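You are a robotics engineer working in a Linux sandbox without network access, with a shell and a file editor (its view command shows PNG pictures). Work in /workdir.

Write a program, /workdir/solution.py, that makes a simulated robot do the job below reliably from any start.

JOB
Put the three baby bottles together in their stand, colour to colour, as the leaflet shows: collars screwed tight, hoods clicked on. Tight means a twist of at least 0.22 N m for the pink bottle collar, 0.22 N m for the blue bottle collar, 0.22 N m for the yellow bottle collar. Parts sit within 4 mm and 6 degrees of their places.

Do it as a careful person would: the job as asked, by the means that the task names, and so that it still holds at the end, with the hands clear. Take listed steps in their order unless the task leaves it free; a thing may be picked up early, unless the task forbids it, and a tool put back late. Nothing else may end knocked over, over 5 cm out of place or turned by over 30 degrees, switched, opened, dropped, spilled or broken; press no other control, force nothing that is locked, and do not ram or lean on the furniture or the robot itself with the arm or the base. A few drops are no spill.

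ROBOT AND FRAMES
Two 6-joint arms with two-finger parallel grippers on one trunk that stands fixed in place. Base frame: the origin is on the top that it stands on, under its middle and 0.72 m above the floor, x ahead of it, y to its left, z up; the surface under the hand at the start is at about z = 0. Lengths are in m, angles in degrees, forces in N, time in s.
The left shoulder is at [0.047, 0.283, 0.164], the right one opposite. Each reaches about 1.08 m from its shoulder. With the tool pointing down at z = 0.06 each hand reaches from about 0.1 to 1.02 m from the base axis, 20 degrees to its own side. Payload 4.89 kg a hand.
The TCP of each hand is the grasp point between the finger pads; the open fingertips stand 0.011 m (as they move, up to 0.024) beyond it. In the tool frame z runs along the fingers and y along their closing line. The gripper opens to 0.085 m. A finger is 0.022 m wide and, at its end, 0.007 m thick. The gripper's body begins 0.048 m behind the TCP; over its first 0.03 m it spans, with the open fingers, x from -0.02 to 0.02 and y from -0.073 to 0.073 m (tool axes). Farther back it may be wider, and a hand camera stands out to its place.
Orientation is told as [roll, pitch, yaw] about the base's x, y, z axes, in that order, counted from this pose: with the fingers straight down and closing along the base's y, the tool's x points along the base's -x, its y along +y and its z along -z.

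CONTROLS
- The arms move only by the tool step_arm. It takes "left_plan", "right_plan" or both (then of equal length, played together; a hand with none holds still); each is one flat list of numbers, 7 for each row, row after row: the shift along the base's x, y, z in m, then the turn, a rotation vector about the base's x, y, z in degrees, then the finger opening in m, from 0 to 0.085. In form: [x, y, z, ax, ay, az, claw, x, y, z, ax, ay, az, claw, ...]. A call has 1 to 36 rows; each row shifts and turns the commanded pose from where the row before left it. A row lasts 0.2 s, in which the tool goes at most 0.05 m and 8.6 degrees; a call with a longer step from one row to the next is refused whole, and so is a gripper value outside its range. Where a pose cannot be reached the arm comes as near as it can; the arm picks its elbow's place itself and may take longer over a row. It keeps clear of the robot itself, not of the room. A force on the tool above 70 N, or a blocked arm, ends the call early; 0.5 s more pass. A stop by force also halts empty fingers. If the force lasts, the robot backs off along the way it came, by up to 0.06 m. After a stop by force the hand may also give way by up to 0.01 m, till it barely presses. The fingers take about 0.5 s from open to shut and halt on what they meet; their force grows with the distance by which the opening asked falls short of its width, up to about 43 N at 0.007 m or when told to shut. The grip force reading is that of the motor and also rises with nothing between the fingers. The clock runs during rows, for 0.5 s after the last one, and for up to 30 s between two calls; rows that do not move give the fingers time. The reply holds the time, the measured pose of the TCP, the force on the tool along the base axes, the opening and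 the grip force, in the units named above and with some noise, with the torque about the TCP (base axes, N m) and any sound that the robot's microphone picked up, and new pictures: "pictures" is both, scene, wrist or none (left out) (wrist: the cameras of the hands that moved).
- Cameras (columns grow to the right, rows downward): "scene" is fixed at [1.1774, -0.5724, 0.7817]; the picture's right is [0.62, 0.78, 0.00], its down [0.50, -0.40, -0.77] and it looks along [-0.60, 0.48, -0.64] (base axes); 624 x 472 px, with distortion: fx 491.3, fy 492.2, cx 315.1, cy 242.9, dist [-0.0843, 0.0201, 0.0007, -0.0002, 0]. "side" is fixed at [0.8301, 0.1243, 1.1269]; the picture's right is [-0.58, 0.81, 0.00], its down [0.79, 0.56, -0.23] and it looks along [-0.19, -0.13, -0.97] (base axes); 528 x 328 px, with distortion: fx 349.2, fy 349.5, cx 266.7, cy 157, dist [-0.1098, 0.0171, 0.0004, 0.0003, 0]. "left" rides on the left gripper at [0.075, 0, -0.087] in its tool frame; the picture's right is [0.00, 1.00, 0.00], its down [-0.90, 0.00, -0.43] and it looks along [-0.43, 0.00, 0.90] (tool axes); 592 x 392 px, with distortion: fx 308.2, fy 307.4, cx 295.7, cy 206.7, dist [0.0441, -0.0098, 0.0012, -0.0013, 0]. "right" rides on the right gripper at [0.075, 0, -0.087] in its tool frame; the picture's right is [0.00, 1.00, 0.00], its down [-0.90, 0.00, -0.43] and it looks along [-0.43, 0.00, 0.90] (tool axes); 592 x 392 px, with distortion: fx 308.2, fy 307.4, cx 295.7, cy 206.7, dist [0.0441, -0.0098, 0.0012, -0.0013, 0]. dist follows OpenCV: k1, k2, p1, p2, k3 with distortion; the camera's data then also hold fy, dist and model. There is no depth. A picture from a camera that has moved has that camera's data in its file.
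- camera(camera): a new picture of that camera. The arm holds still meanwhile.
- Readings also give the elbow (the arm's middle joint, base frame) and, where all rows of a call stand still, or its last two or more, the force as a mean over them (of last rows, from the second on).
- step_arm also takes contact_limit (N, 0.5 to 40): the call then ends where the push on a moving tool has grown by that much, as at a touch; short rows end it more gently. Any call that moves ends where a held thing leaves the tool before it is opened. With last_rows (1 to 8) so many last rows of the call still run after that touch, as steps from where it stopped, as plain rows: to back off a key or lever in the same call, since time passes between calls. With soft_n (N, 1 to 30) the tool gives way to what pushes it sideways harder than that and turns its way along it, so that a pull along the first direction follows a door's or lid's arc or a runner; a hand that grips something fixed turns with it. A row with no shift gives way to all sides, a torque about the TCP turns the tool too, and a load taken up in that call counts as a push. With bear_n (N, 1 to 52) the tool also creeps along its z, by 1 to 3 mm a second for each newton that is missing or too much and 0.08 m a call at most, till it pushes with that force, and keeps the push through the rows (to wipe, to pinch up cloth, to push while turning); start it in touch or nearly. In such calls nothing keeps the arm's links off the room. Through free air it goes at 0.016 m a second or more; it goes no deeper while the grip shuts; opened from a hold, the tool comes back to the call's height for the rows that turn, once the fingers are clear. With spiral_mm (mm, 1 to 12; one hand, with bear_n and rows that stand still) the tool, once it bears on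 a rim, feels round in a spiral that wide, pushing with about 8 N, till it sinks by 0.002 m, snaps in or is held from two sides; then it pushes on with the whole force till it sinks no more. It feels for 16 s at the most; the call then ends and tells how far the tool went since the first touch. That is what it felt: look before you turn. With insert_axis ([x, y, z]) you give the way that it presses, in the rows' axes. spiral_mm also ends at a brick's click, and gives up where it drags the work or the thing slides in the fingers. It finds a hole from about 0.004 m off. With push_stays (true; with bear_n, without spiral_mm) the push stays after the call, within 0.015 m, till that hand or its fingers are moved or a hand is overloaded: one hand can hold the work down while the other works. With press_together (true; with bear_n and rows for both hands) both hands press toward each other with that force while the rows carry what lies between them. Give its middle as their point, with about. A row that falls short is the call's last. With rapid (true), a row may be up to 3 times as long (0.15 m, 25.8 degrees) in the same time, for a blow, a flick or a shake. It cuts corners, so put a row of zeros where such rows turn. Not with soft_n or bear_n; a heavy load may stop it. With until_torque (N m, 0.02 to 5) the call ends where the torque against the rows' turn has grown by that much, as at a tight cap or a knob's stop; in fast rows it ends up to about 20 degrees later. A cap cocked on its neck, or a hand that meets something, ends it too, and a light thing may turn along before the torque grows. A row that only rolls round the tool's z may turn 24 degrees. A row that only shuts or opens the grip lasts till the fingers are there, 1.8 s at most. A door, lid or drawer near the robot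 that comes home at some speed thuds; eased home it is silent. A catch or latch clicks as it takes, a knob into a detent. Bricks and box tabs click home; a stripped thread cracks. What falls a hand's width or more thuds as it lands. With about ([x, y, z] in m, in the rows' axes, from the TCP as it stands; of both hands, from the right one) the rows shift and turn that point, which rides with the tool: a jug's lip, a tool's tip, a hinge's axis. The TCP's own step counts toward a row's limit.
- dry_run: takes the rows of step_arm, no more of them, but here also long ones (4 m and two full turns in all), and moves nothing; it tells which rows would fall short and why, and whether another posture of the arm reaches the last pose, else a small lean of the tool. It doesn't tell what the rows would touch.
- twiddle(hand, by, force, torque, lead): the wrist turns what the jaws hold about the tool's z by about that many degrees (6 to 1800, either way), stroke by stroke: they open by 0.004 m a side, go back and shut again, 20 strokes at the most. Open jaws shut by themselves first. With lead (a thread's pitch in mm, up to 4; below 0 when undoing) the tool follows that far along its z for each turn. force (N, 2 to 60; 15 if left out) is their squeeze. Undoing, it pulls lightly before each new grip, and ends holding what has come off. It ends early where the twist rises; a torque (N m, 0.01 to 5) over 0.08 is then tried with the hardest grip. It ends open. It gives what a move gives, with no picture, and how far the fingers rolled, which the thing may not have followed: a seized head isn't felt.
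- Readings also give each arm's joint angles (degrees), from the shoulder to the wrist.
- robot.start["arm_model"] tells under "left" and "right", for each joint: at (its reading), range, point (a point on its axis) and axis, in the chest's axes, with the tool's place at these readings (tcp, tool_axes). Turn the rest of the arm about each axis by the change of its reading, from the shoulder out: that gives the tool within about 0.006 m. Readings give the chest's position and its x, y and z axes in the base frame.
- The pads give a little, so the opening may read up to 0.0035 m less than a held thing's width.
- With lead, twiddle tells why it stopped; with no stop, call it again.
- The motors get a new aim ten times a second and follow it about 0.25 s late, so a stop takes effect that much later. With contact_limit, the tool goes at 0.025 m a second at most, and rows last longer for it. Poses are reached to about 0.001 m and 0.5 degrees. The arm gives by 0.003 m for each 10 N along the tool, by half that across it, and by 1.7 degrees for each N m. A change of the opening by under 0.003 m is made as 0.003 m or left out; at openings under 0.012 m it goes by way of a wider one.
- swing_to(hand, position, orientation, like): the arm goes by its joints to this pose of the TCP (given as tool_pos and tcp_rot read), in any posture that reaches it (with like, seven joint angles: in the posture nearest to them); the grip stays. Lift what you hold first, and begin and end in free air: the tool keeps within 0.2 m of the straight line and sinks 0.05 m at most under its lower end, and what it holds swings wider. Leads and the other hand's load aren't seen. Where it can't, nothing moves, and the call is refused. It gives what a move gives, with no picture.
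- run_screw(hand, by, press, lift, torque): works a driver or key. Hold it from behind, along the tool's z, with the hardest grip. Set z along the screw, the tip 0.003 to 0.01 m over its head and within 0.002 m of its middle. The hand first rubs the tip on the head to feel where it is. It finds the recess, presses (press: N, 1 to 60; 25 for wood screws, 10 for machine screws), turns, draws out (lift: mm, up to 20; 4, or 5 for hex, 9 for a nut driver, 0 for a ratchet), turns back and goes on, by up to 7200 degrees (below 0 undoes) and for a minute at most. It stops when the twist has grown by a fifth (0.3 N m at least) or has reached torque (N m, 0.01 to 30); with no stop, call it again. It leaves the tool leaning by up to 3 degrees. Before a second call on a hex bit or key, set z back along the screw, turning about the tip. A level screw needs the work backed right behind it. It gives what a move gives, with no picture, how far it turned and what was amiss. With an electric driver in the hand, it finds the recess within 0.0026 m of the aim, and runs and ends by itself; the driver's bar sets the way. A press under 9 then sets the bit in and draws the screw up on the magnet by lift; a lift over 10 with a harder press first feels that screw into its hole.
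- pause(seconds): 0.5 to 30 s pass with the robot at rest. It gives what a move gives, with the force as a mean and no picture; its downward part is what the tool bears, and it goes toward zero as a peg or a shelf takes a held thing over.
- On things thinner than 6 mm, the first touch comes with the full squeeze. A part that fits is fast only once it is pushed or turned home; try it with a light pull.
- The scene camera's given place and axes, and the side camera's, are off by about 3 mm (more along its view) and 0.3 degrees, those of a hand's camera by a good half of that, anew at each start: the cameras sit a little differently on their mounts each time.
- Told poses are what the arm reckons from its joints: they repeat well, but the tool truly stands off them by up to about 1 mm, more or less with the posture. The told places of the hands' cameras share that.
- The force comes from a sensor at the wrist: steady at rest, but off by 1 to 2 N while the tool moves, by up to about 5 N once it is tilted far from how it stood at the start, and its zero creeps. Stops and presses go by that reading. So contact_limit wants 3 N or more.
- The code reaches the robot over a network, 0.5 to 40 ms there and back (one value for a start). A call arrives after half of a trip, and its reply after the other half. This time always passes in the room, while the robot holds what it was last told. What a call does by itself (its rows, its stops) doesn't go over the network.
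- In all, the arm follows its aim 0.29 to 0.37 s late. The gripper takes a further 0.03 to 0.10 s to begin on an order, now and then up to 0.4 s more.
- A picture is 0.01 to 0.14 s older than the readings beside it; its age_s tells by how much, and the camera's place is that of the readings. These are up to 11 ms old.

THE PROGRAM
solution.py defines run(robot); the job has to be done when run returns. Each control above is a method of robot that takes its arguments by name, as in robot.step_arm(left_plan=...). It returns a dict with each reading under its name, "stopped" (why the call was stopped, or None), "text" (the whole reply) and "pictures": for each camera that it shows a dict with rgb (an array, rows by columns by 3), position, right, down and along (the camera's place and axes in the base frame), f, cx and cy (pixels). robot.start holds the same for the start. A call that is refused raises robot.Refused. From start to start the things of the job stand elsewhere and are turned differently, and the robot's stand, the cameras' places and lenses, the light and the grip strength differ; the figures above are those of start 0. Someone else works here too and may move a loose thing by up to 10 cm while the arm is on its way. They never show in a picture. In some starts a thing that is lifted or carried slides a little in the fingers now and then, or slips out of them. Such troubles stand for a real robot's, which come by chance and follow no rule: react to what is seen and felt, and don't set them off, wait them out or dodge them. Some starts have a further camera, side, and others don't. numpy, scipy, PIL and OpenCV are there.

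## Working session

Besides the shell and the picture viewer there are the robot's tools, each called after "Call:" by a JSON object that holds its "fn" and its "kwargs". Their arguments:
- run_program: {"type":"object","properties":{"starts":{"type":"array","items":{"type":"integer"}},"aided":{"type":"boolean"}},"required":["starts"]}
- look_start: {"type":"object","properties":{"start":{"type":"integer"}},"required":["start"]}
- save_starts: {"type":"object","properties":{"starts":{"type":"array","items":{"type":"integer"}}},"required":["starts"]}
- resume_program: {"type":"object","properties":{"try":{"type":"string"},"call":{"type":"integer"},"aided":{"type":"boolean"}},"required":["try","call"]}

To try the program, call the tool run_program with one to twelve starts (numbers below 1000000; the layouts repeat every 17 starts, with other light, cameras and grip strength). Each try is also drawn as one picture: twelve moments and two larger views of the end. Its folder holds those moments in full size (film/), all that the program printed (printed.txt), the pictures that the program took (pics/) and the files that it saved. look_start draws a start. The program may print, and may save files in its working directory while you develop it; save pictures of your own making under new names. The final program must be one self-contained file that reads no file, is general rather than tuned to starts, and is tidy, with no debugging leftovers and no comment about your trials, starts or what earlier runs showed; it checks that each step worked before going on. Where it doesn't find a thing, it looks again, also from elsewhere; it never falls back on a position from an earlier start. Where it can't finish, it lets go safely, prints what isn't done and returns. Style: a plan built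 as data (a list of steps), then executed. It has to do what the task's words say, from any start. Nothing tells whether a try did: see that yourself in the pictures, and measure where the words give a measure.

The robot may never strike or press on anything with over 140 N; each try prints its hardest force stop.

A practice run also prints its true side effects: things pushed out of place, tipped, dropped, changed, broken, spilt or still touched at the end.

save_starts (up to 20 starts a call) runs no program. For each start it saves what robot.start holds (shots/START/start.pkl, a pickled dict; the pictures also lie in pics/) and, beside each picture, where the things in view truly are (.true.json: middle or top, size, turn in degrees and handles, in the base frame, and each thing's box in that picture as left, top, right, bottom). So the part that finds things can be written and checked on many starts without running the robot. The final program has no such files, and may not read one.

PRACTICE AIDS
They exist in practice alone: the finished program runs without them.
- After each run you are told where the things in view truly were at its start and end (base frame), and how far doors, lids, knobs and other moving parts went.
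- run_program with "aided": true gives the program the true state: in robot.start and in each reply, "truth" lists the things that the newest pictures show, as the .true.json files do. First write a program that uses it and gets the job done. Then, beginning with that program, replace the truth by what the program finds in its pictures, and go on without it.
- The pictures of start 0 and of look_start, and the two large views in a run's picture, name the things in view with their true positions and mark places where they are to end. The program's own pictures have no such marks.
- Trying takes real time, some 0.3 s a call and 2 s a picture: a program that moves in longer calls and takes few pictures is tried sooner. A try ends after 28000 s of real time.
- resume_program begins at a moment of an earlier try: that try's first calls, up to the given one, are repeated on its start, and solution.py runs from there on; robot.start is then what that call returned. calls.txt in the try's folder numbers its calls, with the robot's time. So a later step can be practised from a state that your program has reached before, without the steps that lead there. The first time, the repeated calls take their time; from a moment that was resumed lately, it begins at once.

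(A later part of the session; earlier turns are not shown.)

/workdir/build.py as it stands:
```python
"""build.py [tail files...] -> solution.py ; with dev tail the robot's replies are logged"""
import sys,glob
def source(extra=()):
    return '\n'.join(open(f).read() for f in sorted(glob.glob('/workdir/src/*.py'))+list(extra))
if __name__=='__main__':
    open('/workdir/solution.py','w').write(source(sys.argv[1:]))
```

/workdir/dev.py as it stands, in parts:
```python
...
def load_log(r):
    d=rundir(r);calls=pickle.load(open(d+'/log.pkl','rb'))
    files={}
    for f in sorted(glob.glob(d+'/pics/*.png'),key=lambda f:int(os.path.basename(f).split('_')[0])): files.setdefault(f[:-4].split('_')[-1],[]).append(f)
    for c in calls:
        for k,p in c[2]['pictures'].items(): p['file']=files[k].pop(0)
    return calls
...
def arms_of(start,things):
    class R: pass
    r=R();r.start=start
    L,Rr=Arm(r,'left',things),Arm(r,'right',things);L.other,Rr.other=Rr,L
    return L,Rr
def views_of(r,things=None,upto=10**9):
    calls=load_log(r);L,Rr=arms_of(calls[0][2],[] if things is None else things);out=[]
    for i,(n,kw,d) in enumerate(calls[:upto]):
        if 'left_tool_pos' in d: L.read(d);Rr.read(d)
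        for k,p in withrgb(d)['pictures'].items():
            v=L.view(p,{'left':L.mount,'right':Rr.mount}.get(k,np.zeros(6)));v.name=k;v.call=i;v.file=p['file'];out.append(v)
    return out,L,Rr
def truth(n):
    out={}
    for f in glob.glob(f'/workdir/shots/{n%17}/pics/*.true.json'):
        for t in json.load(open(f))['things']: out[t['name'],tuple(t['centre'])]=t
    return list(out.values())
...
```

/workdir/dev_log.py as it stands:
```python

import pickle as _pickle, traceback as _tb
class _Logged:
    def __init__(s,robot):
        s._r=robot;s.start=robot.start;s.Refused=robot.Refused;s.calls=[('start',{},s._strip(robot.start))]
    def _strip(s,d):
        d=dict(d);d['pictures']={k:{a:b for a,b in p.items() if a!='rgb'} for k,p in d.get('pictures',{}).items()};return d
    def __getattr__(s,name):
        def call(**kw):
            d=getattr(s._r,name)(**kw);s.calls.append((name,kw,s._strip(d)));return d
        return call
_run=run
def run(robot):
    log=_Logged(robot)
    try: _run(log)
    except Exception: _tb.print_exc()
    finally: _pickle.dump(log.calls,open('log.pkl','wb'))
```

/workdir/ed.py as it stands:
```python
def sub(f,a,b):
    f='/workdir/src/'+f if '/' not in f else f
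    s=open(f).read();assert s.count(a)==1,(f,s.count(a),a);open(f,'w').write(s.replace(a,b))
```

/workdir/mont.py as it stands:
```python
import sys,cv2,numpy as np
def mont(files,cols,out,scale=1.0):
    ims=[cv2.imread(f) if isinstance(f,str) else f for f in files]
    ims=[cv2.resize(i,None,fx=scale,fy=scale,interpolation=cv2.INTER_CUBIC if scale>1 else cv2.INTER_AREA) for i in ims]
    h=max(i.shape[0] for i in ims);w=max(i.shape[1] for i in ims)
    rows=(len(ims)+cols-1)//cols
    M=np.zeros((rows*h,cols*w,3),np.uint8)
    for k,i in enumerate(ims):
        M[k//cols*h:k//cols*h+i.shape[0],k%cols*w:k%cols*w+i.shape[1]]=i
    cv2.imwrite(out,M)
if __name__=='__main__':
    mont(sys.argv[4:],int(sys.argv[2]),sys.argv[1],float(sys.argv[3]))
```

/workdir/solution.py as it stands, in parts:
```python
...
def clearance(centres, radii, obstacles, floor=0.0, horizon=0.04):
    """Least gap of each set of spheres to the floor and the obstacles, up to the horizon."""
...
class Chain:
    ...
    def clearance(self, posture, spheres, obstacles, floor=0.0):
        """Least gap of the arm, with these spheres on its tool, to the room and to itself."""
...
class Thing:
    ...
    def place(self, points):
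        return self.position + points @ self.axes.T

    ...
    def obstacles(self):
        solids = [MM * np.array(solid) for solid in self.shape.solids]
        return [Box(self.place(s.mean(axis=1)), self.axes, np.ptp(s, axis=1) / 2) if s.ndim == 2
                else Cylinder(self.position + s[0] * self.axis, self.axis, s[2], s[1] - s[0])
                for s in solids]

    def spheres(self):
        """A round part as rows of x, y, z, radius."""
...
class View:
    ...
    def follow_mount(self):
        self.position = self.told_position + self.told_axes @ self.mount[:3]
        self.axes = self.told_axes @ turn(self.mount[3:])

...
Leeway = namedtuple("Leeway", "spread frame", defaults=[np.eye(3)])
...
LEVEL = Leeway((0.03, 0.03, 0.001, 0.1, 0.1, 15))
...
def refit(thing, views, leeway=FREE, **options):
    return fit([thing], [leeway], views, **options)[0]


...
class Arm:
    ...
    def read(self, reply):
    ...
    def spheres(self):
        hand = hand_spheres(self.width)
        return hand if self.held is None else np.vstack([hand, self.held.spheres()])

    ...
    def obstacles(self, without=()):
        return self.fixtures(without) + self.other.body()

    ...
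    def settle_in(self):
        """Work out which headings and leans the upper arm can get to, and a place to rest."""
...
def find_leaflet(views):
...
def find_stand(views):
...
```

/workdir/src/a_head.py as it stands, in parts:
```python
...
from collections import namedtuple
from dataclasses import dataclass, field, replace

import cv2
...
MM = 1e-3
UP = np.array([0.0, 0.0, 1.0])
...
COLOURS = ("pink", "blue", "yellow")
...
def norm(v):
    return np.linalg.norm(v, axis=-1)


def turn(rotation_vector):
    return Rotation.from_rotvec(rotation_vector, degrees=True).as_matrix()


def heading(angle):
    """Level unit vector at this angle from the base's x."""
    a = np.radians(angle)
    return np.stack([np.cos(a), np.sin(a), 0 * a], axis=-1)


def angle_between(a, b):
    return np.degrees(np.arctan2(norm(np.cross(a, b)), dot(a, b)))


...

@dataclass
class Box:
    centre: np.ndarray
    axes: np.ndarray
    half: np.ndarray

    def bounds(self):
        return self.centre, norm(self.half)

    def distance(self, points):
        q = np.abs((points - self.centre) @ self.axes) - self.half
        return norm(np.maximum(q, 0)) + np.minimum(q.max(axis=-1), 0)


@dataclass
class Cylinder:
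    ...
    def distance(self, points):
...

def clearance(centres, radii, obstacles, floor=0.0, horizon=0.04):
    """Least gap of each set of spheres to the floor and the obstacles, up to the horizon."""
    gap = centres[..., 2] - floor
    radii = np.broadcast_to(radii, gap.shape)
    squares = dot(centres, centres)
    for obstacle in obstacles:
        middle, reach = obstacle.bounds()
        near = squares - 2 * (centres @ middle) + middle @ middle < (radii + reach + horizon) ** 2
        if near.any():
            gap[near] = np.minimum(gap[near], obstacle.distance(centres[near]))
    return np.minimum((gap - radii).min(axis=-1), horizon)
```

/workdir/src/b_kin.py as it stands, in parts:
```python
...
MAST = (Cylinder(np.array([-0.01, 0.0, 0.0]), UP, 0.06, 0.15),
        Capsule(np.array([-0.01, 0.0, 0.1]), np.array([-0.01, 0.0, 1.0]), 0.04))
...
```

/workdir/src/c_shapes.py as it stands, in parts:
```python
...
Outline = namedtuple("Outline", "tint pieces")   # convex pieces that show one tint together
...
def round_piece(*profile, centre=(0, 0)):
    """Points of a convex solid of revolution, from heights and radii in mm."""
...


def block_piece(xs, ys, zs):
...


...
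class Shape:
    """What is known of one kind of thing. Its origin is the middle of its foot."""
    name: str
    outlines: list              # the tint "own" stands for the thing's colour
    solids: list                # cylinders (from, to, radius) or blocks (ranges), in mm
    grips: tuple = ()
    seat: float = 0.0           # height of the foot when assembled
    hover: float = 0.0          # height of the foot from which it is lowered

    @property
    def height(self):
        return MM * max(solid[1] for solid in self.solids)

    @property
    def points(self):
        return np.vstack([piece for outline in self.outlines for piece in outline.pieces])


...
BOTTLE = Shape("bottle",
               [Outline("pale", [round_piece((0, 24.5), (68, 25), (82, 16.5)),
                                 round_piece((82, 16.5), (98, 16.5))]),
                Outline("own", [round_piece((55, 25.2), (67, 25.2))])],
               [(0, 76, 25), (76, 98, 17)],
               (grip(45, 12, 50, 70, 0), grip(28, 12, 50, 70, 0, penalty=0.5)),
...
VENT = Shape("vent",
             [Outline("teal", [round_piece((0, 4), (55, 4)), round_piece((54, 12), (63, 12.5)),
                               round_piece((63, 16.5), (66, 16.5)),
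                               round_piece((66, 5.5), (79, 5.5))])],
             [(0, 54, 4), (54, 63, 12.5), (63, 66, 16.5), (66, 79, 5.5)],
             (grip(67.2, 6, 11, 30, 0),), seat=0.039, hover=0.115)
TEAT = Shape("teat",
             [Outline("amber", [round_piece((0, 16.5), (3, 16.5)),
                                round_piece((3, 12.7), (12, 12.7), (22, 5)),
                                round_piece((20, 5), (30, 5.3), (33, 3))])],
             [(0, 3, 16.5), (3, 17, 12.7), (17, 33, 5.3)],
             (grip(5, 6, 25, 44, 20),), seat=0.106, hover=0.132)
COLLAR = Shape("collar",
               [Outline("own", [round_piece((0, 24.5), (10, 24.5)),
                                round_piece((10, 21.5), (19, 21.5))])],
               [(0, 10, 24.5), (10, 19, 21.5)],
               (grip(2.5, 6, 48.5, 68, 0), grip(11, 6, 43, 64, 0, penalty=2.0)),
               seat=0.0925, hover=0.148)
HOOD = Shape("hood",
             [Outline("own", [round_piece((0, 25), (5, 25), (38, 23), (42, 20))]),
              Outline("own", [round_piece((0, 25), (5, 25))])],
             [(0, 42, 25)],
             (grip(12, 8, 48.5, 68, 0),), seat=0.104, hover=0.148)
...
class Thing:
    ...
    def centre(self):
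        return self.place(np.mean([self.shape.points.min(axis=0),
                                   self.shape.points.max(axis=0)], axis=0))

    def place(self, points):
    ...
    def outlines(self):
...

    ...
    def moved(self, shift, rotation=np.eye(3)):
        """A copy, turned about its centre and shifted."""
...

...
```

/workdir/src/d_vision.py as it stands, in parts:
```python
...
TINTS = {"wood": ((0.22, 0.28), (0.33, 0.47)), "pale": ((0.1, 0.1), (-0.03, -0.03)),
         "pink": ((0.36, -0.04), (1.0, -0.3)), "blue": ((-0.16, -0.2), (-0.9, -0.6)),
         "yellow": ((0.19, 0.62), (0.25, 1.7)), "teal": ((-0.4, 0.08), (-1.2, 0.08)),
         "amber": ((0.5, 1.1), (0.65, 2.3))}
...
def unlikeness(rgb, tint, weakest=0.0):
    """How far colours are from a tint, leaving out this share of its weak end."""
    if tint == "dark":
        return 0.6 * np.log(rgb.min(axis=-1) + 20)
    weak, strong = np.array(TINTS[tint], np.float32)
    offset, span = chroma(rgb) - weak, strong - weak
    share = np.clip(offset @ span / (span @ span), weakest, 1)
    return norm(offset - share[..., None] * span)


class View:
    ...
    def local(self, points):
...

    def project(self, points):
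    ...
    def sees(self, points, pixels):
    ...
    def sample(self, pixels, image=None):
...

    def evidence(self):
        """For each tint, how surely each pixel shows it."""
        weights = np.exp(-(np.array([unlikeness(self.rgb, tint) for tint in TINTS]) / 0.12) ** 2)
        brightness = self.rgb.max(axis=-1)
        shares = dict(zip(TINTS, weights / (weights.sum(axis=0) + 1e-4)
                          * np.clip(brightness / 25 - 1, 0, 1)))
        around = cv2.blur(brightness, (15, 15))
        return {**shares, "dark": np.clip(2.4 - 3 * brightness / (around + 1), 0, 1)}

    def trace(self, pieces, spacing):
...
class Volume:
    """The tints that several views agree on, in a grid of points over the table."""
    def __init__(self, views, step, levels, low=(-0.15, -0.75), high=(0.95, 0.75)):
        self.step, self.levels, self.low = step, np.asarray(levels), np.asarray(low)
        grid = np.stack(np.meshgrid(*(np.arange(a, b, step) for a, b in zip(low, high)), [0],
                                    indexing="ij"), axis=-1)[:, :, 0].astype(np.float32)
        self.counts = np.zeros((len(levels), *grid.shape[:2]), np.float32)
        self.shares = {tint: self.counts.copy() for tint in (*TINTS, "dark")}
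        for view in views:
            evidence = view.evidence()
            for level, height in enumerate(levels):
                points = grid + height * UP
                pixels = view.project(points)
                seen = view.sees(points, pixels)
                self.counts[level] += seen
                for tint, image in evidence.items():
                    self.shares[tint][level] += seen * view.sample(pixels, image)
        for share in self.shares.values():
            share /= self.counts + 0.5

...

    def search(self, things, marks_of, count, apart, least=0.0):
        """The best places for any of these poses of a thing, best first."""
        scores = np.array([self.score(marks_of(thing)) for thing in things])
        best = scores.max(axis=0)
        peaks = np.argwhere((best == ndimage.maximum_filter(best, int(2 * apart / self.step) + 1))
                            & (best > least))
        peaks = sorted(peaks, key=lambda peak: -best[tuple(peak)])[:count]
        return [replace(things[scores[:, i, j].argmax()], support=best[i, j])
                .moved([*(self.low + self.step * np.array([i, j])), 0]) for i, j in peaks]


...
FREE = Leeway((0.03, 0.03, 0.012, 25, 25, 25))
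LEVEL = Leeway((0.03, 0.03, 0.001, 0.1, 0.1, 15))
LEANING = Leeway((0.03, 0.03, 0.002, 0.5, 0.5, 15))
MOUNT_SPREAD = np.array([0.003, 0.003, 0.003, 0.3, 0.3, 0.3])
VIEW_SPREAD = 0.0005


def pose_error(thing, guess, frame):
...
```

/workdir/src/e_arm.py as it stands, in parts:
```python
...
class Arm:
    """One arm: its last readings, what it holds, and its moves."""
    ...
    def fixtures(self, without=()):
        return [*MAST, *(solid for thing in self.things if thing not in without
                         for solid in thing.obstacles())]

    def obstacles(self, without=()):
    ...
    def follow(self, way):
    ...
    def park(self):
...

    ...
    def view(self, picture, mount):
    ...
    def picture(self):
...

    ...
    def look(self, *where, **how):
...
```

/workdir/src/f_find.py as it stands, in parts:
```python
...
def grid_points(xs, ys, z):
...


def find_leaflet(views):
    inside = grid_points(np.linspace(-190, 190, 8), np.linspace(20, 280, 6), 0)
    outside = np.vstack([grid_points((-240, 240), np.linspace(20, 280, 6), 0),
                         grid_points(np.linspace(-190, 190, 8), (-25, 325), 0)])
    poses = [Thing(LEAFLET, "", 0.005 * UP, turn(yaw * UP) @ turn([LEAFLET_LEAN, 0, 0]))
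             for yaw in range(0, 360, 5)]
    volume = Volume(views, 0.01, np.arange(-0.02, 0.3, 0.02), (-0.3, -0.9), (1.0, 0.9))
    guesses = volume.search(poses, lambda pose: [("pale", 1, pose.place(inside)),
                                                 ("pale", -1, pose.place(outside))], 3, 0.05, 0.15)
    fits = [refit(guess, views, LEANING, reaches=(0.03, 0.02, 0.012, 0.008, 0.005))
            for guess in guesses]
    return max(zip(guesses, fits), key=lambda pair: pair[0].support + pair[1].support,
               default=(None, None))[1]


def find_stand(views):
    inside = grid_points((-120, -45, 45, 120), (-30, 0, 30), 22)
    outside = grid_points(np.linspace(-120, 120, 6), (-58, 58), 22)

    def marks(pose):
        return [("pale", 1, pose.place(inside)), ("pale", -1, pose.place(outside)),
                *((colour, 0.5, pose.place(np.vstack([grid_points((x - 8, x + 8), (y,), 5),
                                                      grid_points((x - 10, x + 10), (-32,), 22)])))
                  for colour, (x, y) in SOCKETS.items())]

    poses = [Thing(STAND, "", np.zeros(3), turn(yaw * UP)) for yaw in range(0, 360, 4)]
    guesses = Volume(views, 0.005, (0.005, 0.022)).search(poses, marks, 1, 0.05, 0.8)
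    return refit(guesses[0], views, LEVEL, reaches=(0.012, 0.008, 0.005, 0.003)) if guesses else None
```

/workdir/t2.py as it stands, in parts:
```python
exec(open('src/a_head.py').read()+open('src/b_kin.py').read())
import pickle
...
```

```bash
cd /workdir
cat > t4.py <<'E'
from dev import *
c=load_log('016_start18')
L,Rr=arms_of(c[0][2],[])
for i in (-3,-1):
    n,kw,d=c[i]
    L.read(d);print(n,L.position,L.posture,d['left_joint angles'],d['left_ft_force'],d['left_elbow'])
print(c[-1][2]['text'][:700]);print(np.array(c[-1][1]['left_plan']).reshape(-1,7).round(3)[[0,5,8,9,-2]],len(c[-1][1]['left_plan'])//7)
vs,L,Rr=views_of('016_start18')
lf=find_leaflet(vs[:7]);L.things.append(lf);print(lf.position,lf.place(np.array([.21,.297,0])));L.settle_in();print(L.home)
print(L.chain.clearance(L.posture[None],L.spheres(),L.obstacles()))
for r in ('016_start21','016_start19','016_start24'):
    vs,L,Rr=views_of(r)
    st=find_stand(vs[:7]);print(r,st.position)
    for a in (L,Rr):
        mine=[v for v in vs[7:] if v.name==a.side][:4]
        for z,lee in ((0,LEVEL),(0,Leeway((.03,.03,.02,.1,.1,15)))):
            a.mount[:]=0;[v.follow_mount() for v in mine]
            s=refit(replace(st,position=st.position*[1,1,0]),mine,lee,calibrate=True,reaches=(0.015,0.01,0.006,0.004,0.003,0.002,0.0015))
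            print('  ',a.side,(a.mount*[1e3,1e3,1e3,1,1,1]).round(2),s.position,round(s.support,3))
E
python3 t4.py
```

```text
step_arm [-0.0687  0.2088  0.1894] [-129.2906  -15.8182  133.6787   25.8561   45.9492 -125.216 ] [129.3, -15.7, 0.0, 133.7, 92.0, 134.1, 125.3] [1.6, -0.8, 0.7] [0.128, 0.514, 0.573]
step_arm [0.0581 0.1664 0.2344] [-76.8938 -32.2053 129.9483   3.7555  71.993  -56.187 ] [77.0, -32.2, 0.0, 130.0, 94.0, 108.0, 56.3] [0.9, -0.3, 0.5] [0.0022, 0.639, 0.524]
time_s: 42.6
left_tool_pos: [0.0581, 0.1664, 0.2344]
left_tcp_rot: [13.4, -12.7, -22.8]
left_ft_force: [0.9, -0.3, 0.5]
left_wrist_torque: [0.05, 0.16, 0.03]
left_gripper_width: 0.0852
left_gripper_force: 0.1
left_joint angles: [77.0, -32.2, 0.0, 130.0, 94.0, 108.0, 56.3]
left_elbow: [0.0022, 0.639, 0.524]
right_tool_pos: [0.2899, -0.2653, 0.4553]
right_tcp_rot: [-0.3, 0.2, 4.8]
right_ft_force: [0.4, 0.0, 0.2]
right_wrist_torque: [0.0, 0.06, -0.01]
right_gripper_width: 0.0852
right_gripper_force: 0.1
right_joint angles: [5.3, -29.9, 0.0, 95.0, 64.9, 90.3, 0.5]
right_elbow: [-0.151, -0.433, 0.533]
left joints allow a turn about the tool's z of: [230.0, -110.0]
the left forearm leant on someth
[[ 0.02  -0.007  0.004  6.602  3.222  2.381  0.085]
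 [ 0.017 -0.003  0.008  0.552  5.063 -0.936  0.085]
 [ 0.018 -0.002  0.011 -2.502  2.734 -2.25   0.085]
 [ 0.018 -0.001  0.013 -3.08   1.56  -2.547  0.085]
 [-0.004  0.041  0.016 -0.743  0.609  7.028  0.085]] 22
[ 0.2766 -0.0367  0.0065] [0.1364 0.1837 0.2596]
[ 40. -30.  95.   0.  90.   0.]
[0.04]
016_start21 [ 0.4243 -0.1165 -0.0071]
   left [ 1.7  -1.3  -5.27 -0.13  0.05 -0.02] [ 0.4234 -0.1197 -0.0003] 0.888
   left [ 1.69 -3.19 -3.39 -0.13  0.05 -0.02] [ 0.4234 -0.1197 -0.003 ] 0.888
   right [-0.53  2.36  1.8  -0.15 -0.03 -0.01] [ 0.4234 -0.1201 -0.    ] 0.876
   right [-0.52  2.09  2.07 -0.15 -0.03 -0.01] [ 0.4234 -0.1201 -0.0004] 0.876
016_start19 [0.4676 0.0273 0.0021]
   left [ 0.45 -0.66  5.77  0.01  0.07  0.01] [ 0.4711  0.0279 -0.    ] 0.917
   left [ 0.45 -0.66  5.78  0.01  0.07  0.01] [ 0.4711  0.0279 -0.    ] 0.917
   right [-2.84  1.87  1.05 -0.18  0.06  0.04] [0.4705 0.0273 0.0002] 0.935
   right [-2.84  1.91  1.01 -0.18  0.06  0.03] [0.4705 0.0273 0.0003] 0.935
016_start24 [ 0.441   0.0273 -0.0021]
   left [2.05 1.86 3.74 0.13 0.12 0.04] [0.4428 0.0264 0.0001] 0.916
   left [2.05 2.75 2.84 0.12 0.12 0.04] [0.4428 0.0264 0.0014] 0.915
   right [-1.62  3.14 -1.17  0.08  0.05  0.12] [ 0.4435  0.0264 -0.0003] 0.94
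   right [-1.62  1.02  0.94  0.08  0.05  0.12] [ 0.4435  0.0264 -0.0034] 0.94
```

```bash
cd /workdir
cat >> dev.py <<'E'
RUNS=['016_start17','016_start18','016_start19','016_start21','016_start24','016_start25','016_start30','016_start33','015_start11']
def surveyed(r):
    things=[];vs,L,Rr=views_of(r,things,upto=60)
    lf=find_leaflet(vs[:7]);st=find_stand(vs[:7]);st=replace(st,position=st.position*[1,1,0]);things+=[lf,st]
    for a in (L,Rr):
        mine=[v for v in vs[7:] if v.name==a.side][:4]
        if mine: st2=refit(st,mine,Leeway((.03,.03,.0003,.1,.1,15)),calibrate=True,reaches=(0.015,0.01,0.006,0.004,0.003,0.002,0.0015))
    m=L.mount.copy(),Rr.mount.copy()
    vs=[v for v in vs if v.name in ('left','right')]
    for v in vs: v.follow_mount();v.screens=[lf.obstacles()[0]]
    things[:]=[refit(lf,vs,LEANING),st2]
    return vs,things,L,Rr
def start_of(r): return int(r.split('start')[-1].split('_')[0])
E
cat > t4.py <<'E'
from dev import *
ims=[]
for r in RUNS[0],RUNS[3],RUNS[5],RUNS[6]:
    vs,things,L,Rr=surveyed(r)
    g=np.stack(np.meshgrid(np.arange(-0.1,0.85,.002),np.arange(-.75,.75,.002),[0.01],indexing='ij'),-1)[:,:,0]
    S=[]
    for v in vs:
        p=v.project(g);s=v.sample(p);s[~v.sees(g,p)]=np.nan;S.append(s)
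    import warnings;warnings.simplefilter('ignore')
    ims.append(np.nan_to_num(np.nanmedian(S,axis=0)).clip(0,255).astype(np.uint8)[...,::-1])
mont(ims,2,'v/m.png',1)
E
python3 t4.py
```

```text
(no output)
```

View /workdir/v/m.png

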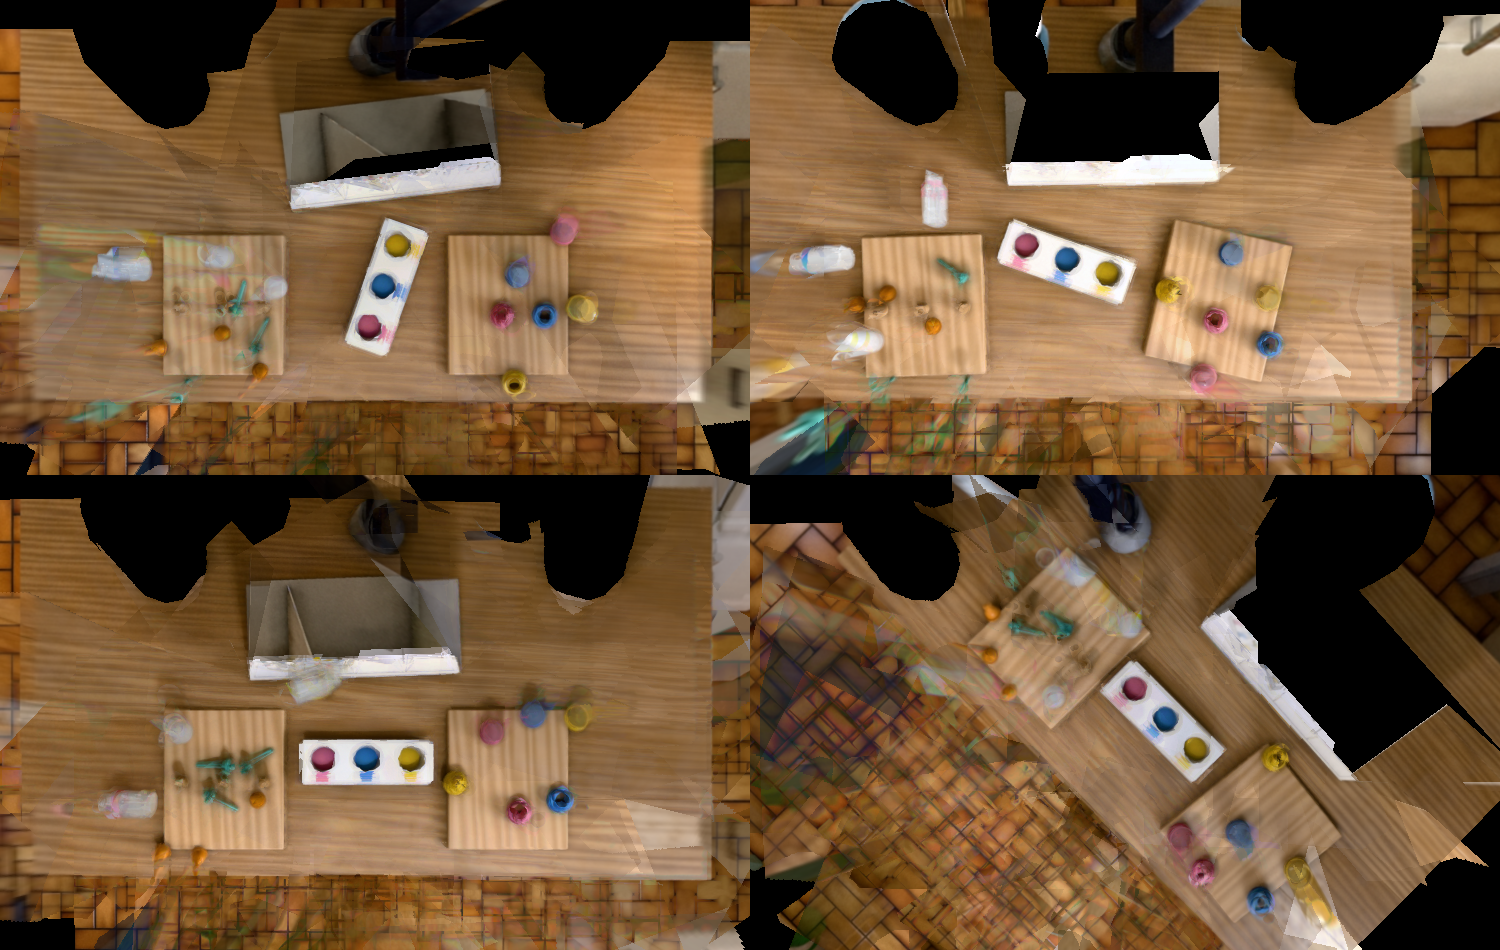

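```bash
cd /workdir && python3 - <<'E'
from ed import sub
sub('c_shapes.py','''POST = ''','''BOARD = Shape("board", [Outline("light", [block_piece((-139, 139), (-121, 121), (10,))])],
              [((-141, 141), (-123, 123), (-10, 10))])
POST = ''')
sub('c_shapes.py','''    seat: float = 0.0 ''','''    lies_at: float = 90.0       # tilt of a part that lies on its side
    seat: float = 0.0 ''')
sub('c_shapes.py','seat=0.039','lies_at=79, seat=0.039')
sub('c_shapes.py','seat=0.106','lies_at=112, seat=0.106')
sub('c_shapes.py','''    @property
    def points(self):
        return np.vstack([piece for outline in self.outlines for piece in outline.pieces])
''','''    @cached_property
    def points(self):
        return np.vstack([piece for outline in self.outlines for piece in outline.pieces])

    @cached_property
    def middle(self):
        return (self.points.min(axis=0) + self.points.max(axis=0)) / 2
''')
sub('c_shapes.py','''        return self.place(np.mean([self.shape.points.min(axis=0),
                                   self.shape.points.max(axis=0)], axis=0))
''','''        return self.place(self.shape.middle)

    @property
    def lowest(self):
        return self.place(self.shape.points)[:, 2].min()

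    @property
    def tilt(self):
        return angle_between(self.axis, UP)
''')
sub('a_head.py','from dataclasses import dataclass, field, replace\n','from dataclasses import dataclass, replace\nfrom functools import cached_property\n')
sub('d_vision.py','''    if tint == "dark":
        return 0.6 * np.log(rgb.min(axis=-1) + 20)
''','''    if tint in ("dark", "light"):
        return (0.6 if tint == "dark" else -1.0) * np.log(rgb.min(axis=-1) + 20)
''')
sub('d_vision.py','''        around = cv2.blur(brightness, (15, 15))
        return {**shares, "dark": np.clip(2.4 - 3 * brightness / (around + 1), 0, 1)}
''','''        wood = shares["wood"] + 1e-3
        relative = brightness * cv2.blur(wood, (41, 41)) / cv2.blur(wood * (brightness + 1), (41, 41))
        return {**shares, "dark": np.clip(2.2 - 3 * relative, 0, 1),
                "light": wood * np.clip(5 * (relative - 1), -1, 1)}
''')
sub('d_vision.py','for tint in (*TINTS, "dark")}','for tint in (*TINTS, "dark", "light")}')
sub('d_vision.py','LEVEL = Leeway((0.03, 0.03, 0.001,','LEVEL = Leeway((0.03, 0.03, 0.0003,')
sub('d_vision.py','''    def search(self, things, marks_of, count, apart, least=0.0):
        """The best places for any of these poses of a thing, best first."""''','''    def search(self, things, marks_of, apart, least):
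        """Good places for any of these poses of a thing, best first."""''')
sub('d_vision.py','''        peaks = sorted(peaks, key=lambda peak: -best[tuple(peak)])[:count]
        return [replace(things[scores[:, i, j].argmax()], support=best[i, j])
                .moved([*(self.low + self.step * np.array([i, j])), 0]) for i, j in peaks]
''','''        peaks = sorted(peaks, key=lambda peak: -best[tuple(peak)])[:30]
        return [replace(things[scores[:, i, j].argmax()], support=best[i, j])
                .moved([*(self.low + self.step * np.array([i, j])), 0]) for i, j in peaks]
''')
sub('f_find.py','], 3, 0.05, 0.15)','], 0.05, 0.15)[:3]')
sub('f_find.py','marks, 1, 0.05, 0.8)','marks, 0.05, 0.8)')
E
cat >> src/f_find.py <<'E'


def nearest_views(thing, views, count=6):
    """The closest views that have the thing's middle in sight."""
    centre = thing.centre[None]
    views = [view for view in views
             if view.local(centre)[0, 2] > 0.05 and view.sees(centre, view.project(centre))[0]]
    return sorted(views, key=lambda view: norm(view.position - centre))[:count]


def overlap(a, b):
    """How deep a part reaches into another thing."""
    spheres = a.spheres()
    return -clearance(spheres[:, :3], spheres[:, 3], b.obstacles(), floor=-1.0)


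def find_boards(volume, views):
    def rim(x, y):
        return np.vstack([grid_points((-x, x), np.linspace(-y, y, 12), 10),
                          grid_points(np.linspace(-x, x, 12), (-y, y), 10)])

    poses = [Thing(BOARD, "", np.zeros(3), turn(yaw * UP)) for yaw in range(0, 180, 2)]
    guesses = volume.search(poses, lambda pose: [("light", 1, pose.place(rim(133, 115))),
                                                 ("light", -1, pose.place(rim(144, 126)))],
                            0.2, 0.2)
    return [refit(guess, nearest_views(guess, views), LEVEL) for guess in guesses[:2]]


def find_posts(volume, views, boards):
    """Posts are told by their dark holes, in a ring of wood."""
    pose = Thing(POST, "", 0.01 * UP, np.eye(3))
    ring = round_piece((28, 8.5))[::4]
    guesses = volume.search([pose], lambda _: [("dark", 1, pose.place(0.028 * UP[None])),
                                               ("dark", -1, pose.place(ring)),
                                               ("wood", 0.5, pose.place(ring))], 0.02, 0.6)
    return [guess for guess in guesses
            if any(board.obstacles()[0].distance(guess.position) < 0.002 for board in boards)]


def resting_poses(shape, colour):
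    """Upright, on its side in any direction, and upside down."""
    def rest(yaw, tilt):
        thing = Thing(shape, colour, np.zeros(3), turn(yaw * UP) @ turn([0, tilt, 0]))
        return thing.moved([*-thing.centre[:2], 0.005 - thing.lowest])

    return [rest(0, 0)], [rest(yaw, shape.lies_at) for yaw in range(0, 360, 12)], [rest(0, 180)]


def part_marks(pose):
    """Its tint within it, and none of that beside it."""
    ring = heading(np.arange(0, 360, 45.0))
    inside, beside = [], []
    for low, high, radius in MM * np.array(pose.shape.solids):
        for height in np.linspace(low, high, int((high - low) / 0.015) + 3)[1:-1]:
            inside.append(height * UP + (0.7 * radius * ring if radius > 0.01 else ring[:1] * 0))
            beside.append(height * UP + (radius + 0.012) * ring[np.abs(ring @ pose.axes[2]) < 0.5])
    tint, _ = pose.outlines()[0]
    marks = [(tint, 1, pose.place(np.vstack(inside))), (tint, -0.5, pose.place(np.vstack(beside)))]
    if pose.shape is BOTTLE:
        marks.append((pose.colour, 1.5, pose.place(0.061 * UP + 0.024 * ring)))
    return marks


def merit(part):
    """How believable a fitted part is: well seen, resting on something, and rather upright."""
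    floating = max(part.lowest - 0.025, -0.003 - part.lowest, 0)
    return part.support - 20 * floating - 0.02 * part.tilt / 90


def find_parts(volume, views, wanted, known):
    """Look for the wanted parts, each a shape and a colour, among things already known."""
    def free(part, others):
        return all(overlap(part, other) < 0.008 for other in others if other.shape is not BOARD)

    candidates = []
    for shape, colour in dict.fromkeys(wanted):
        for poses in resting_poses(shape, colour):
            guesses = [guess for guess in volume.search(poses, part_marks, 0.02, 0.15)
                       if free(guess.moved(0.015 * UP), known)]
            for guess in guesses[:2 + wanted.count((shape, colour))]:
                candidates.append(refit(guess, nearest_views(guess, views), reaches=WIDE))
    found, wanted = [], list(wanted)
    for part in sorted(candidates, key=merit, reverse=True):
        if merit(part) > 0.35 and (part.shape, part.colour) in wanted and free(part, known + found):
            wanted.remove((part.shape, part.colour))
            found.append(part)
    find_parts.candidates = candidates
    return found
E
python3 - <<'E'
from ed import sub
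sub('d_vision.py','VIEW_SPREAD = 0.0005\n','VIEW_SPREAD = 0.0005\nWIDE = (0.012, 0.01, 0.008, 0.006, 0.004, 0.003, 0.002)     # how far edges are sought, by round\n')
E
cat >> dev.py <<'E'
ALL=[(s,c if s in (BOTTLE,COLLAR,HOOD) else '') for s in (BOTTLE,VENT,TEAT,COLLAR,HOOD) for c in COLOURS]
def match(p,tr):
    name={'bottle':p.colour+' feeding bottle','vent':'vent tube','teat':'bottle teat','collar':p.colour+' bottle collar','hood':p.colour+' bottle hood','stand':'bottle stand'}[p.shape.name]
    return min((t for t in tr if t['name']==name),key=lambda t:norm(t['centre']-p.centre))
E
cat > t5.py <<'E'
from dev import *
for r in [RUNS[int(i)] for i in sys.argv[1:]]:
    vs,things,L,Rr=surveyed(r);tr=truth(start_of(r))
    t=time.time();vol=Volume(vs,0.004,np.arange(0.01,0.11,0.007));t1=time.time()
    boards=find_boards(vol,vs);posts=find_posts(vol,vs,boards);t2=time.time()
    parts=find_parts(vol,vs,ALL,things);t3=time.time()
    print(r,'t',round(t1-t,1),round(t2-t1,1),round(t3-t2,1),'boards',[(b.position[:2].round(3).tolist(),round(float(b.support),2)) for b in boards],'posts',[(p.position[:2].round(3).tolist(),round(float(p.support),2)) for p in posts],len(parts))
    for p in sorted(parts,key=lambda p:p.shape.name):
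        t=match(p,tr);e=(p.centre-t['centre'])*1e3
        rivals=[c for c in find_parts.candidates if norm(c.centre-p.centre)<0.03 and (c.shape is not p.shape or c.colour!=p.colour or angle_between(c.axis,p.axis)>40)]
        rv=max(rivals,key=merit,default=None)
        if len(sys.argv)<4 or norm(e)>2 or abs(p.tilt-t['tilt'])>4 or merit(p)<0.6: print(f'  {str(p):14} e={e.round(1)} tilt {p.tilt:.0f}/{t["tilt"]} sup {p.support:.2f}',rv and f'rival {rv} {rv.tilt:.0f} {merit(rv):.2f}')
    far=[c for c in find_parts.candidates if all(norm(c.centre-t['centre'])>0.04 for t in tr[:]) ]
    print('  ghost',[(str(c),c.centre.round(2).tolist(),round(float(merit(c)),2)) for c in sorted(far,key=merit)[-2:]])
    pickle.dump([(p.shape.name,p.colour,p.position,p.axes) for p in parts+boards+posts+things],open(f'v/{r}.pkl','wb'))
E
python3 t5.py 0 5
```

```text
016_start17 t 5.7 0.5 5.2 boards [([0.51, -0.303], 0.63), ([0.509, 0.268], 0.66)] posts [([0.514, -0.386], 0.77), ([0.514, -0.306], 0.74), ([0.614, 0.222], 0.63)] 15
  pink bottle    e=[0.4 0.2 2.8] tilt 1/0 sup 0.58 rival blue bottle 1 0.55
  blue bottle    e=[ 0.4 -0.3  1.2] tilt 92/91 sup 0.58 rival blue bottle 173 0.00
  yellow bottle  e=[ 0.8 -0.1  2.8] tilt 1/0 sup 0.51 rival blue bottle 1 0.50
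  blue collar    e=[ 1.1  0.5 -0.2] tilt 4/0 sup 0.81 rival blue collar 171 0.75
  pink collar    e=[0.5 0.6 0.2] tilt 2/0 sup 0.76 rival pink collar 173 0.50
  yellow collar  e=[ 0.5 -0.2 -0.1] tilt 11/16 sup 0.66 rival yellow collar 169 0.61
  blue hood      e=[0.7 0.6 0.7] tilt 0/0 sup 0.75 rival blue collar 21 0.58
  pink hood      e=[1.5 0.9 1.2] tilt 15/16 sup 0.73 rival pink collar 163 0.55
  yellow hood    e=[ 1.5 -0.3  1. ] tilt 13/13 sup 0.60 rival yellow collar 165 0.44
  teat           e=[ 0.6 -0.  -1.1] tilt 1/0 sup 0.85 rival teat 136 0.36
  teat           e=[ 0.5  0.1 -0.1] tilt 1/0 sup 0.80 rival teat 110 0.39
  teat           e=[ 0.6 -0.3 -0.9] tilt 29/31 sup 0.76 rival teat 113 0.43
  vent           e=[1.  0.7 1.8] tilt 1/0 sup 0.77 rival vent 171 0.26
  vent           e=[ 1.  -0.6 -0.6] tilt 80/79 sup 0.69 None
  vent           e=[2.3 0.1 0.2] tilt 78/79 sup 0.64 rival vent 9 0.18
  ghost [('yellow collar', [0.39, 0.04, 0.02], 0.46), ('yellow collar', [0.39, 0.04, 0.03], 0.53)]
016_start25 t 6.1 0.4 4.9 boards [([0.509, -0.304], 0.71), ([0.509, 0.267], 0.64)] posts [([0.514, -0.386], 0.97), ([0.514, -0.306], 0.89), ([0.514, -0.222], 0.82)] 15
  blue bottle    e=[-0.4  1.1  2.5] tilt 1/0 sup 0.65 rival pink bottle 1 0.46
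  pink bottle    e=[-0.8  0.1  0.5] tilt 92/90 sup 0.63 rival pink bottle 21 0.13
  yellow bottle  e=[-0.9  2.8  0.5] tilt 91/90 sup 0.43 rival yellow bottle 95 0.19
  blue collar    e=[ 0.1  0.9 -1. ] tilt 4/0 sup 0.83 rival blue collar 175 0.74
  yellow collar  e=[-0.3  0.7 -0.6] tilt 1/0 sup 0.76 rival yellow collar 168 0.56
  pink collar    e=[ 0.2  0.9 -0.9] tilt 7/0 sup 0.71 rival pink collar 164 0.59
  blue hood      e=[-0.4  0.4 -0. ] tilt 0/0 sup 0.73 rival blue collar 173 0.53
  pink hood      e=[-0.   0.3  0.8] tilt 2/0 sup 0.69 rival pink collar 7 0.53
  yellow hood    e=[0.6 0.1 0.5] tilt 12/14 sup 0.62 rival yellow collar 166 0.48
  teat           e=[0.  1.4 0.2] tilt 0/0 sup 0.81 rival teat 119 0.27
  teat           e=[-1.6 -0.4 -1.3] tilt 17/23 sup 0.63 rival teat 124 0.45
  teat           e=[-2.9  1.9 -0.9] tilt 12/27 sup 0.57 rival teat 116 0.40
  vent           e=[ 0.1  2.2 -0.2] tilt 79/79 sup 0.77 None
  vent           e=[-0.3  0.6 -0.5] tilt 80/79 sup 0.73 rival vent 2 0.12
  vent           e=[ 1.1 -0.4  1.5] tilt 81/79 sup 0.70 rival vent 2 0.12
  ghost [('yellow collar', [0.47, 0.07, 0.02], 0.5), ('yellow hood', [0.47, 0.07, 0.04], 0.52)]
```

```bash
cd /workdir && cat > dev_close.py <<'E'
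def run(robot):
    things=[];L,Rr=arms=Arm(robot,'left',things),Arm(robot,'right',things);L.other,Rr.other=Rr,L
    mounts={a.side:a.mount for a in arms}
    views=[L.view(p,mounts.get(k,np.zeros(6))) for k,p in robot.start['pictures'].items()]
    for a in arms:
        head,lean,*_,spin=a.posture
        lean=min(lean,0)
        a.follow([a.posture,np.array([head,lean,65-lean,25,90,spin])])
    views+=[a.picture() for a in arms]+[L.view(robot.camera(camera='scene')['pictures']['scene'],np.zeros(6))]
    lf=find_leaflet(views);things.append(lf)
    st=find_stand(views);things.append(st)
    for a in arms: a.settle_in()
    T={(t['name'],tuple(t['centre'])):t for t in robot.start['truth']}.values()
    for a,names in zip(arms,(('pink bottle collar','blue bottle hood','yellow bottle hood','yellow bottle collar'),('pink feeding bottle','yellow feeding bottle','vent tube','bottle teat'))):
        a.other.park()
        mine=[]
        for tilt in (35,10,45,25):
            mine.append(a.look(st.centre,0.28,tilt,unlike=mine,without=[st]))
        for n in names:
            t=min((t for t in T if t['name']==n),key=lambda t:t['tilt']);mine=[]
            for tilt in (30,30,65):
                mine.append(a.look(np.array(t['centre']),0.22,tilt,unlike=mine))
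E
python3 - <<'E'
from ed import sub
sub('a_head.py','''def clearance(centres''','''@dataclass
class Fence:
    """Upright walls round the place of work."""
    low: np.ndarray
    high: np.ndarray

    def bounds(self):
        return np.zeros(3), np.inf

    def distance(self, points):
        return np.minimum(points[..., :2] - self.low, self.high - points[..., :2]).min(axis=-1)


def clearance(centres''')
sub('e_arm.py','''        return [*MAST, *(solid for thing in self.things if thing not in without
                         for solid in thing.obstacles())]
''','''        """All that stands still; the room beyond the work is unknown, and is fenced off."""
        places = np.reshape([thing.position[:2] for thing in self.things], (-1, 2))
        fence = Fence(np.vstack([places - 0.17, [-0.26, -0.64]]).min(axis=0),
                      np.vstack([places + 0.17, [0.98, 0.64]]).max(axis=0))
        return [fence, *MAST, *(solid for thing in self.things if thing not in without
                                for solid in thing.obstacles())]
''')
E
python3 build.py dev_close.py dev_log.py; python3 t5.py 1 2 3 4 6 7 8
```

```text
016_start18 t 3.6 0.4 4.3 boards [([0.504, 0.262], 0.55), ([0.508, -0.305], 0.68)] posts [([0.514, -0.39], 0.94), ([0.514, -0.306], 0.89), ([0.514, -0.222], 0.76), ([0.51, -0.27], 0.73), ([0.558, -0.358], 0.65)] 12
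  pink bottle    e=[-5.3 -0.2 -0.2] tilt 89/90 sup 0.62 rival pink collar 101 0.56
  pink collar    e=[ 0.5 -0.3 -2.1] tilt 6/0 sup 0.69 rival pink collar 174 0.60
  yellow hood    e=[ 0.2  1.  -0.7] tilt 3/0 sup 0.58 rival yellow collar 14 0.49
  teat           e=[-4.8 -0.4 -2.4] tilt 14/0 sup 0.71 rival teat 121 0.61
  teat           e=[-2.8  0.2 -1. ] tilt 24/21 sup 0.63 rival teat 107 0.43
  vent           e=[-3.8  0.3  0.1] tilt 80/79 sup 0.68 rival vent 173 0.39
  vent           e=[-2.2 -0.8  0.9] tilt 85/79 sup 0.61 rival vent 21 0.29
  ghost [('teat', [0.21, -0.74, 0.01], 0.48), ('yellow collar', [0.46, 0.07, 0.02], 0.48)]
016_start19 t 5.8 0.5 4.9 boards [([0.499, -0.296], 0.62), ([0.513, 0.272], 0.61)] posts [([0.498, -0.382], 1.2), ([0.502, -0.298], 1.03), ([0.506, -0.214], 0.9)] 15
  blue bottle    e=[-0.5  0.3  3. ] tilt 0/0 sup 0.73 rival pink bottle 0 0.56
  pink bottle    e=[-0.7 -0.4  3. ] tilt 1/0 sup 0.60 rival blue bottle 1 0.56
  yellow bottle  e=[-0.7 -0.7  3.4] tilt 0/0 sup 0.58 rival pink bottle 0 0.51
  blue collar    e=[-0.6  1.9 -1.5] tilt 6/0 sup 0.72 rival blue collar 174 0.61
  yellow collar  e=[-2.7 -0.2 -6.4] tilt 158/18 sup 0.64 rival yellow collar 28 0.46
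  ghost [('teat', [0.14, -0.71, 0.02], 0.45), ('teat', [0.06, -0.1, 0.02], 0.45)]
016_start21 t 5.3 0.4 4.6 boards [([0.511, -0.404], 0.71), ([0.5, 0.186], 0.62)] posts [([0.514, -0.322], 0.89), ([0.518, -0.406], 0.81), ([0.518, -0.49], 0.72)] 13
  pink bottle    e=[-2.6 -1.1  1.5] tilt 92/91 sup 0.67 None
  blue collar    e=[-0.3  1.2 -2.6] tilt 5/0 sup 0.77 rival blue collar 170 0.66
  pink collar    e=[-0.6 -0.1 -2.1] tilt 6/0 sup 0.69 rival pink collar 173 0.59
  yellow hood    e=[-0.1  0.1 -0.9] tilt 1/0 sup 0.59 rival yellow collar 21 0.46
  teat           e=[-0.8 -2.2 -0.5] tilt 4/0 sup 0.75 rival teat 148 0.30
  teat           e=[-2.6  3.7  1.5] tilt 5/22 sup 0.52 rival teat 124 0.43
  ghost [('vent', [0.72, -0.62, 0.01], 0.43), ('yellow collar', [0.45, -0.04, 0.02], 0.44)]
016_start24 t 5.6 0.4 4.8 boards [([0.52, 0.316], 0.74), ([0.509, -0.306], 0.64)] posts [([0.514, -0.39], 0.96), ([0.514, -0.226], 0.87), ([0.514, -0.31], 0.86), ([0.542, -0.37], 0.71), ([0.618, -0.186], 0.65), ([0.574, -0.43], 0.64)] 15
  blue bottle    e=[-0.3  0.   2.9] tilt 1/0 sup 0.66 None
  pink bottle    e=[-3.7  0.1 -1.2] tilt 89/90 sup 0.49 rival pink bottle 161 0.18
  yellow bottle  e=[-0.6 -0.2  2. ] tilt 1/0 sup 0.44 rival pink bottle 1 0.42
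  blue collar    e=[-0.5 -0.2 -0.9] tilt 6/0 sup 0.79 rival blue collar 168 0.65
  pink collar    e=[-0.3 -0.1 -1.7] tilt 7/0 sup 0.75 rival pink collar 168 0.62
  yellow collar  e=[-471.9 -966.2   -5.7] tilt 16/0 sup 0.40 rival yellow hood 96 0.41
  pink hood      e=[-0.2 -0.1  0.7] tilt 1/0 sup 0.59 rival pink hood 176 0.44
  yellow hood    e=[ 0.3 -0.1  0.6] tilt 1/0 sup 0.58 rival yellow collar 173 0.43
  teat           e=[ -4.7   8.  -10.6] tilt 119/37 sup 0.55 rival teat 4 0.49
  ghost [('pink collar', [0.45, -0.06, 0.02], 0.45), ('yellow collar', [0.43, 0.11, 0.02], 0.49)]
016_start30 t 5.4 0.4 4.6 boards [([0.226, -0.133], 0.63), ([0.617, 0.252], 0.58)] posts [([0.166, -0.202], 0.74), ([0.578, 0.402], 0.72), ([0.226, -0.146], 0.66), ([0.286, -0.078], 0.65), ([0.55, 0.378], 0.62)] 15
  blue bottle    e=[-0.   0.7  4.4] tilt 1/0 sup 0.66 rival blue bottle 178 0.23
  yellow bottle  e=[0.4 0.  4. ] tilt 1/0 sup 0.58 None
  pink bottle    e=[-0.2  0.3  3.6] tilt 1/0 sup 0.57 rival pink bottle 170 0.19
  blue collar    e=[ 1.3 -1.4 -1.7] tilt 4/0 sup 0.79 rival blue collar 171 0.65
  pink collar    e=[ 1.3 -1.3 -1.4] tilt 4/0 sup 0.61 rival pink collar 170 0.52
  pink hood      e=[-0.6 -2.1  1.7] tilt 1/0 sup 0.63 rival pink collar 12 0.49
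  teat           e=[-1.1 -1.3 -0.5] tilt 7/0 sup 0.76 rival teat 139 0.50
  teat           e=[0.2 0.8 2.1] tilt 18/25 sup 0.65 rival teat 123 0.53
  teat           e=[-101.5  860.8    1.3] tilt 16/25 sup 0.47 rival teat 169 0.37
  vent           e=[0.8 0.3 4.2] tilt 2/0 sup 0.84 None
  ghost [('teat', [0.07, 0.59, 0.02], 0.46), ('yellow hood', [0.45, 0.14, 0.04], 0.49)]
016_start33 t 5.8 0.5 5.1 boards [([0.517, 0.358], 0.61), ([0.515, -0.224], 0.59)] posts [([0.534, -0.306], 0.75)] 13
  blue bottle    e=[-0.1 -0.   3.3] tilt 1/0 sup 0.64 rival blue bottle 179 0.28
  pink bottle    e=[-0.8 -0.6  3.5] tilt 1/0 sup 0.58 rival pink bottle 179 0.22
  blue collar    e=[ 2.2 -0.9 -2.3] tilt 3/0 sup 0.84 rival blue collar 172 0.75
  pink collar    e=[ 1.9  0.4 -3. ] tilt 7/0 sup 0.67 rival pink collar 167 0.55
  yellow hood    e=[ 1.9 -0.9 -0.4] tilt 3/0 sup 0.57 rival yellow hood 178 0.52
  vent           e=[ 0.  -2.4  1.3] tilt 69/70 sup 0.81 None
  vent           e=[-0.1 -1.1  1.7] tilt 72/69 sup 0.65 rival vent 5 0.05
  ghost [('yellow hood', [0.43, 0.16, 0.04], 0.53), ('pink hood', [0.41, -0.01, 0.04], 0.54)]
015_start11 t 5.3 0.4 4.4 boards [([0.229, -0.098], 0.71), ([0.653, 0.289], 0.56)] posts [] 14
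  blue bottle    e=[-0.6 -0.3  3. ] tilt 1/0 sup 0.71 rival blue bottle 179 0.36
  yellow bottle  e=[-0.7  0.4  2.8] tilt 1/0 sup 0.53 None
  pink bottle    e=[0.1 0.  3.3] tilt 1/0 sup 0.52 rival pink bottle 169 0.15
  blue collar    e=[ 0.9  0.6 -1.9] tilt 5/0 sup 0.77 rival blue collar 174 0.58
  pink collar    e=[1.7 1.1 0.2] tilt 19/0 sup 0.65 rival pink collar 171 0.54
  vent           e=[-0.2 -0.1  0.7] tilt 1/0 sup 0.49 None
  vent           e=[-0.6  0.2  2.8] tilt 2/0 sup 0.48 rival vent 178 0.12
  ghost [('yellow collar', [0.31, 0.11, 0.02], 0.47), ('yellow hood', [0.31, 0.11, 0.04], 0.48)]
```

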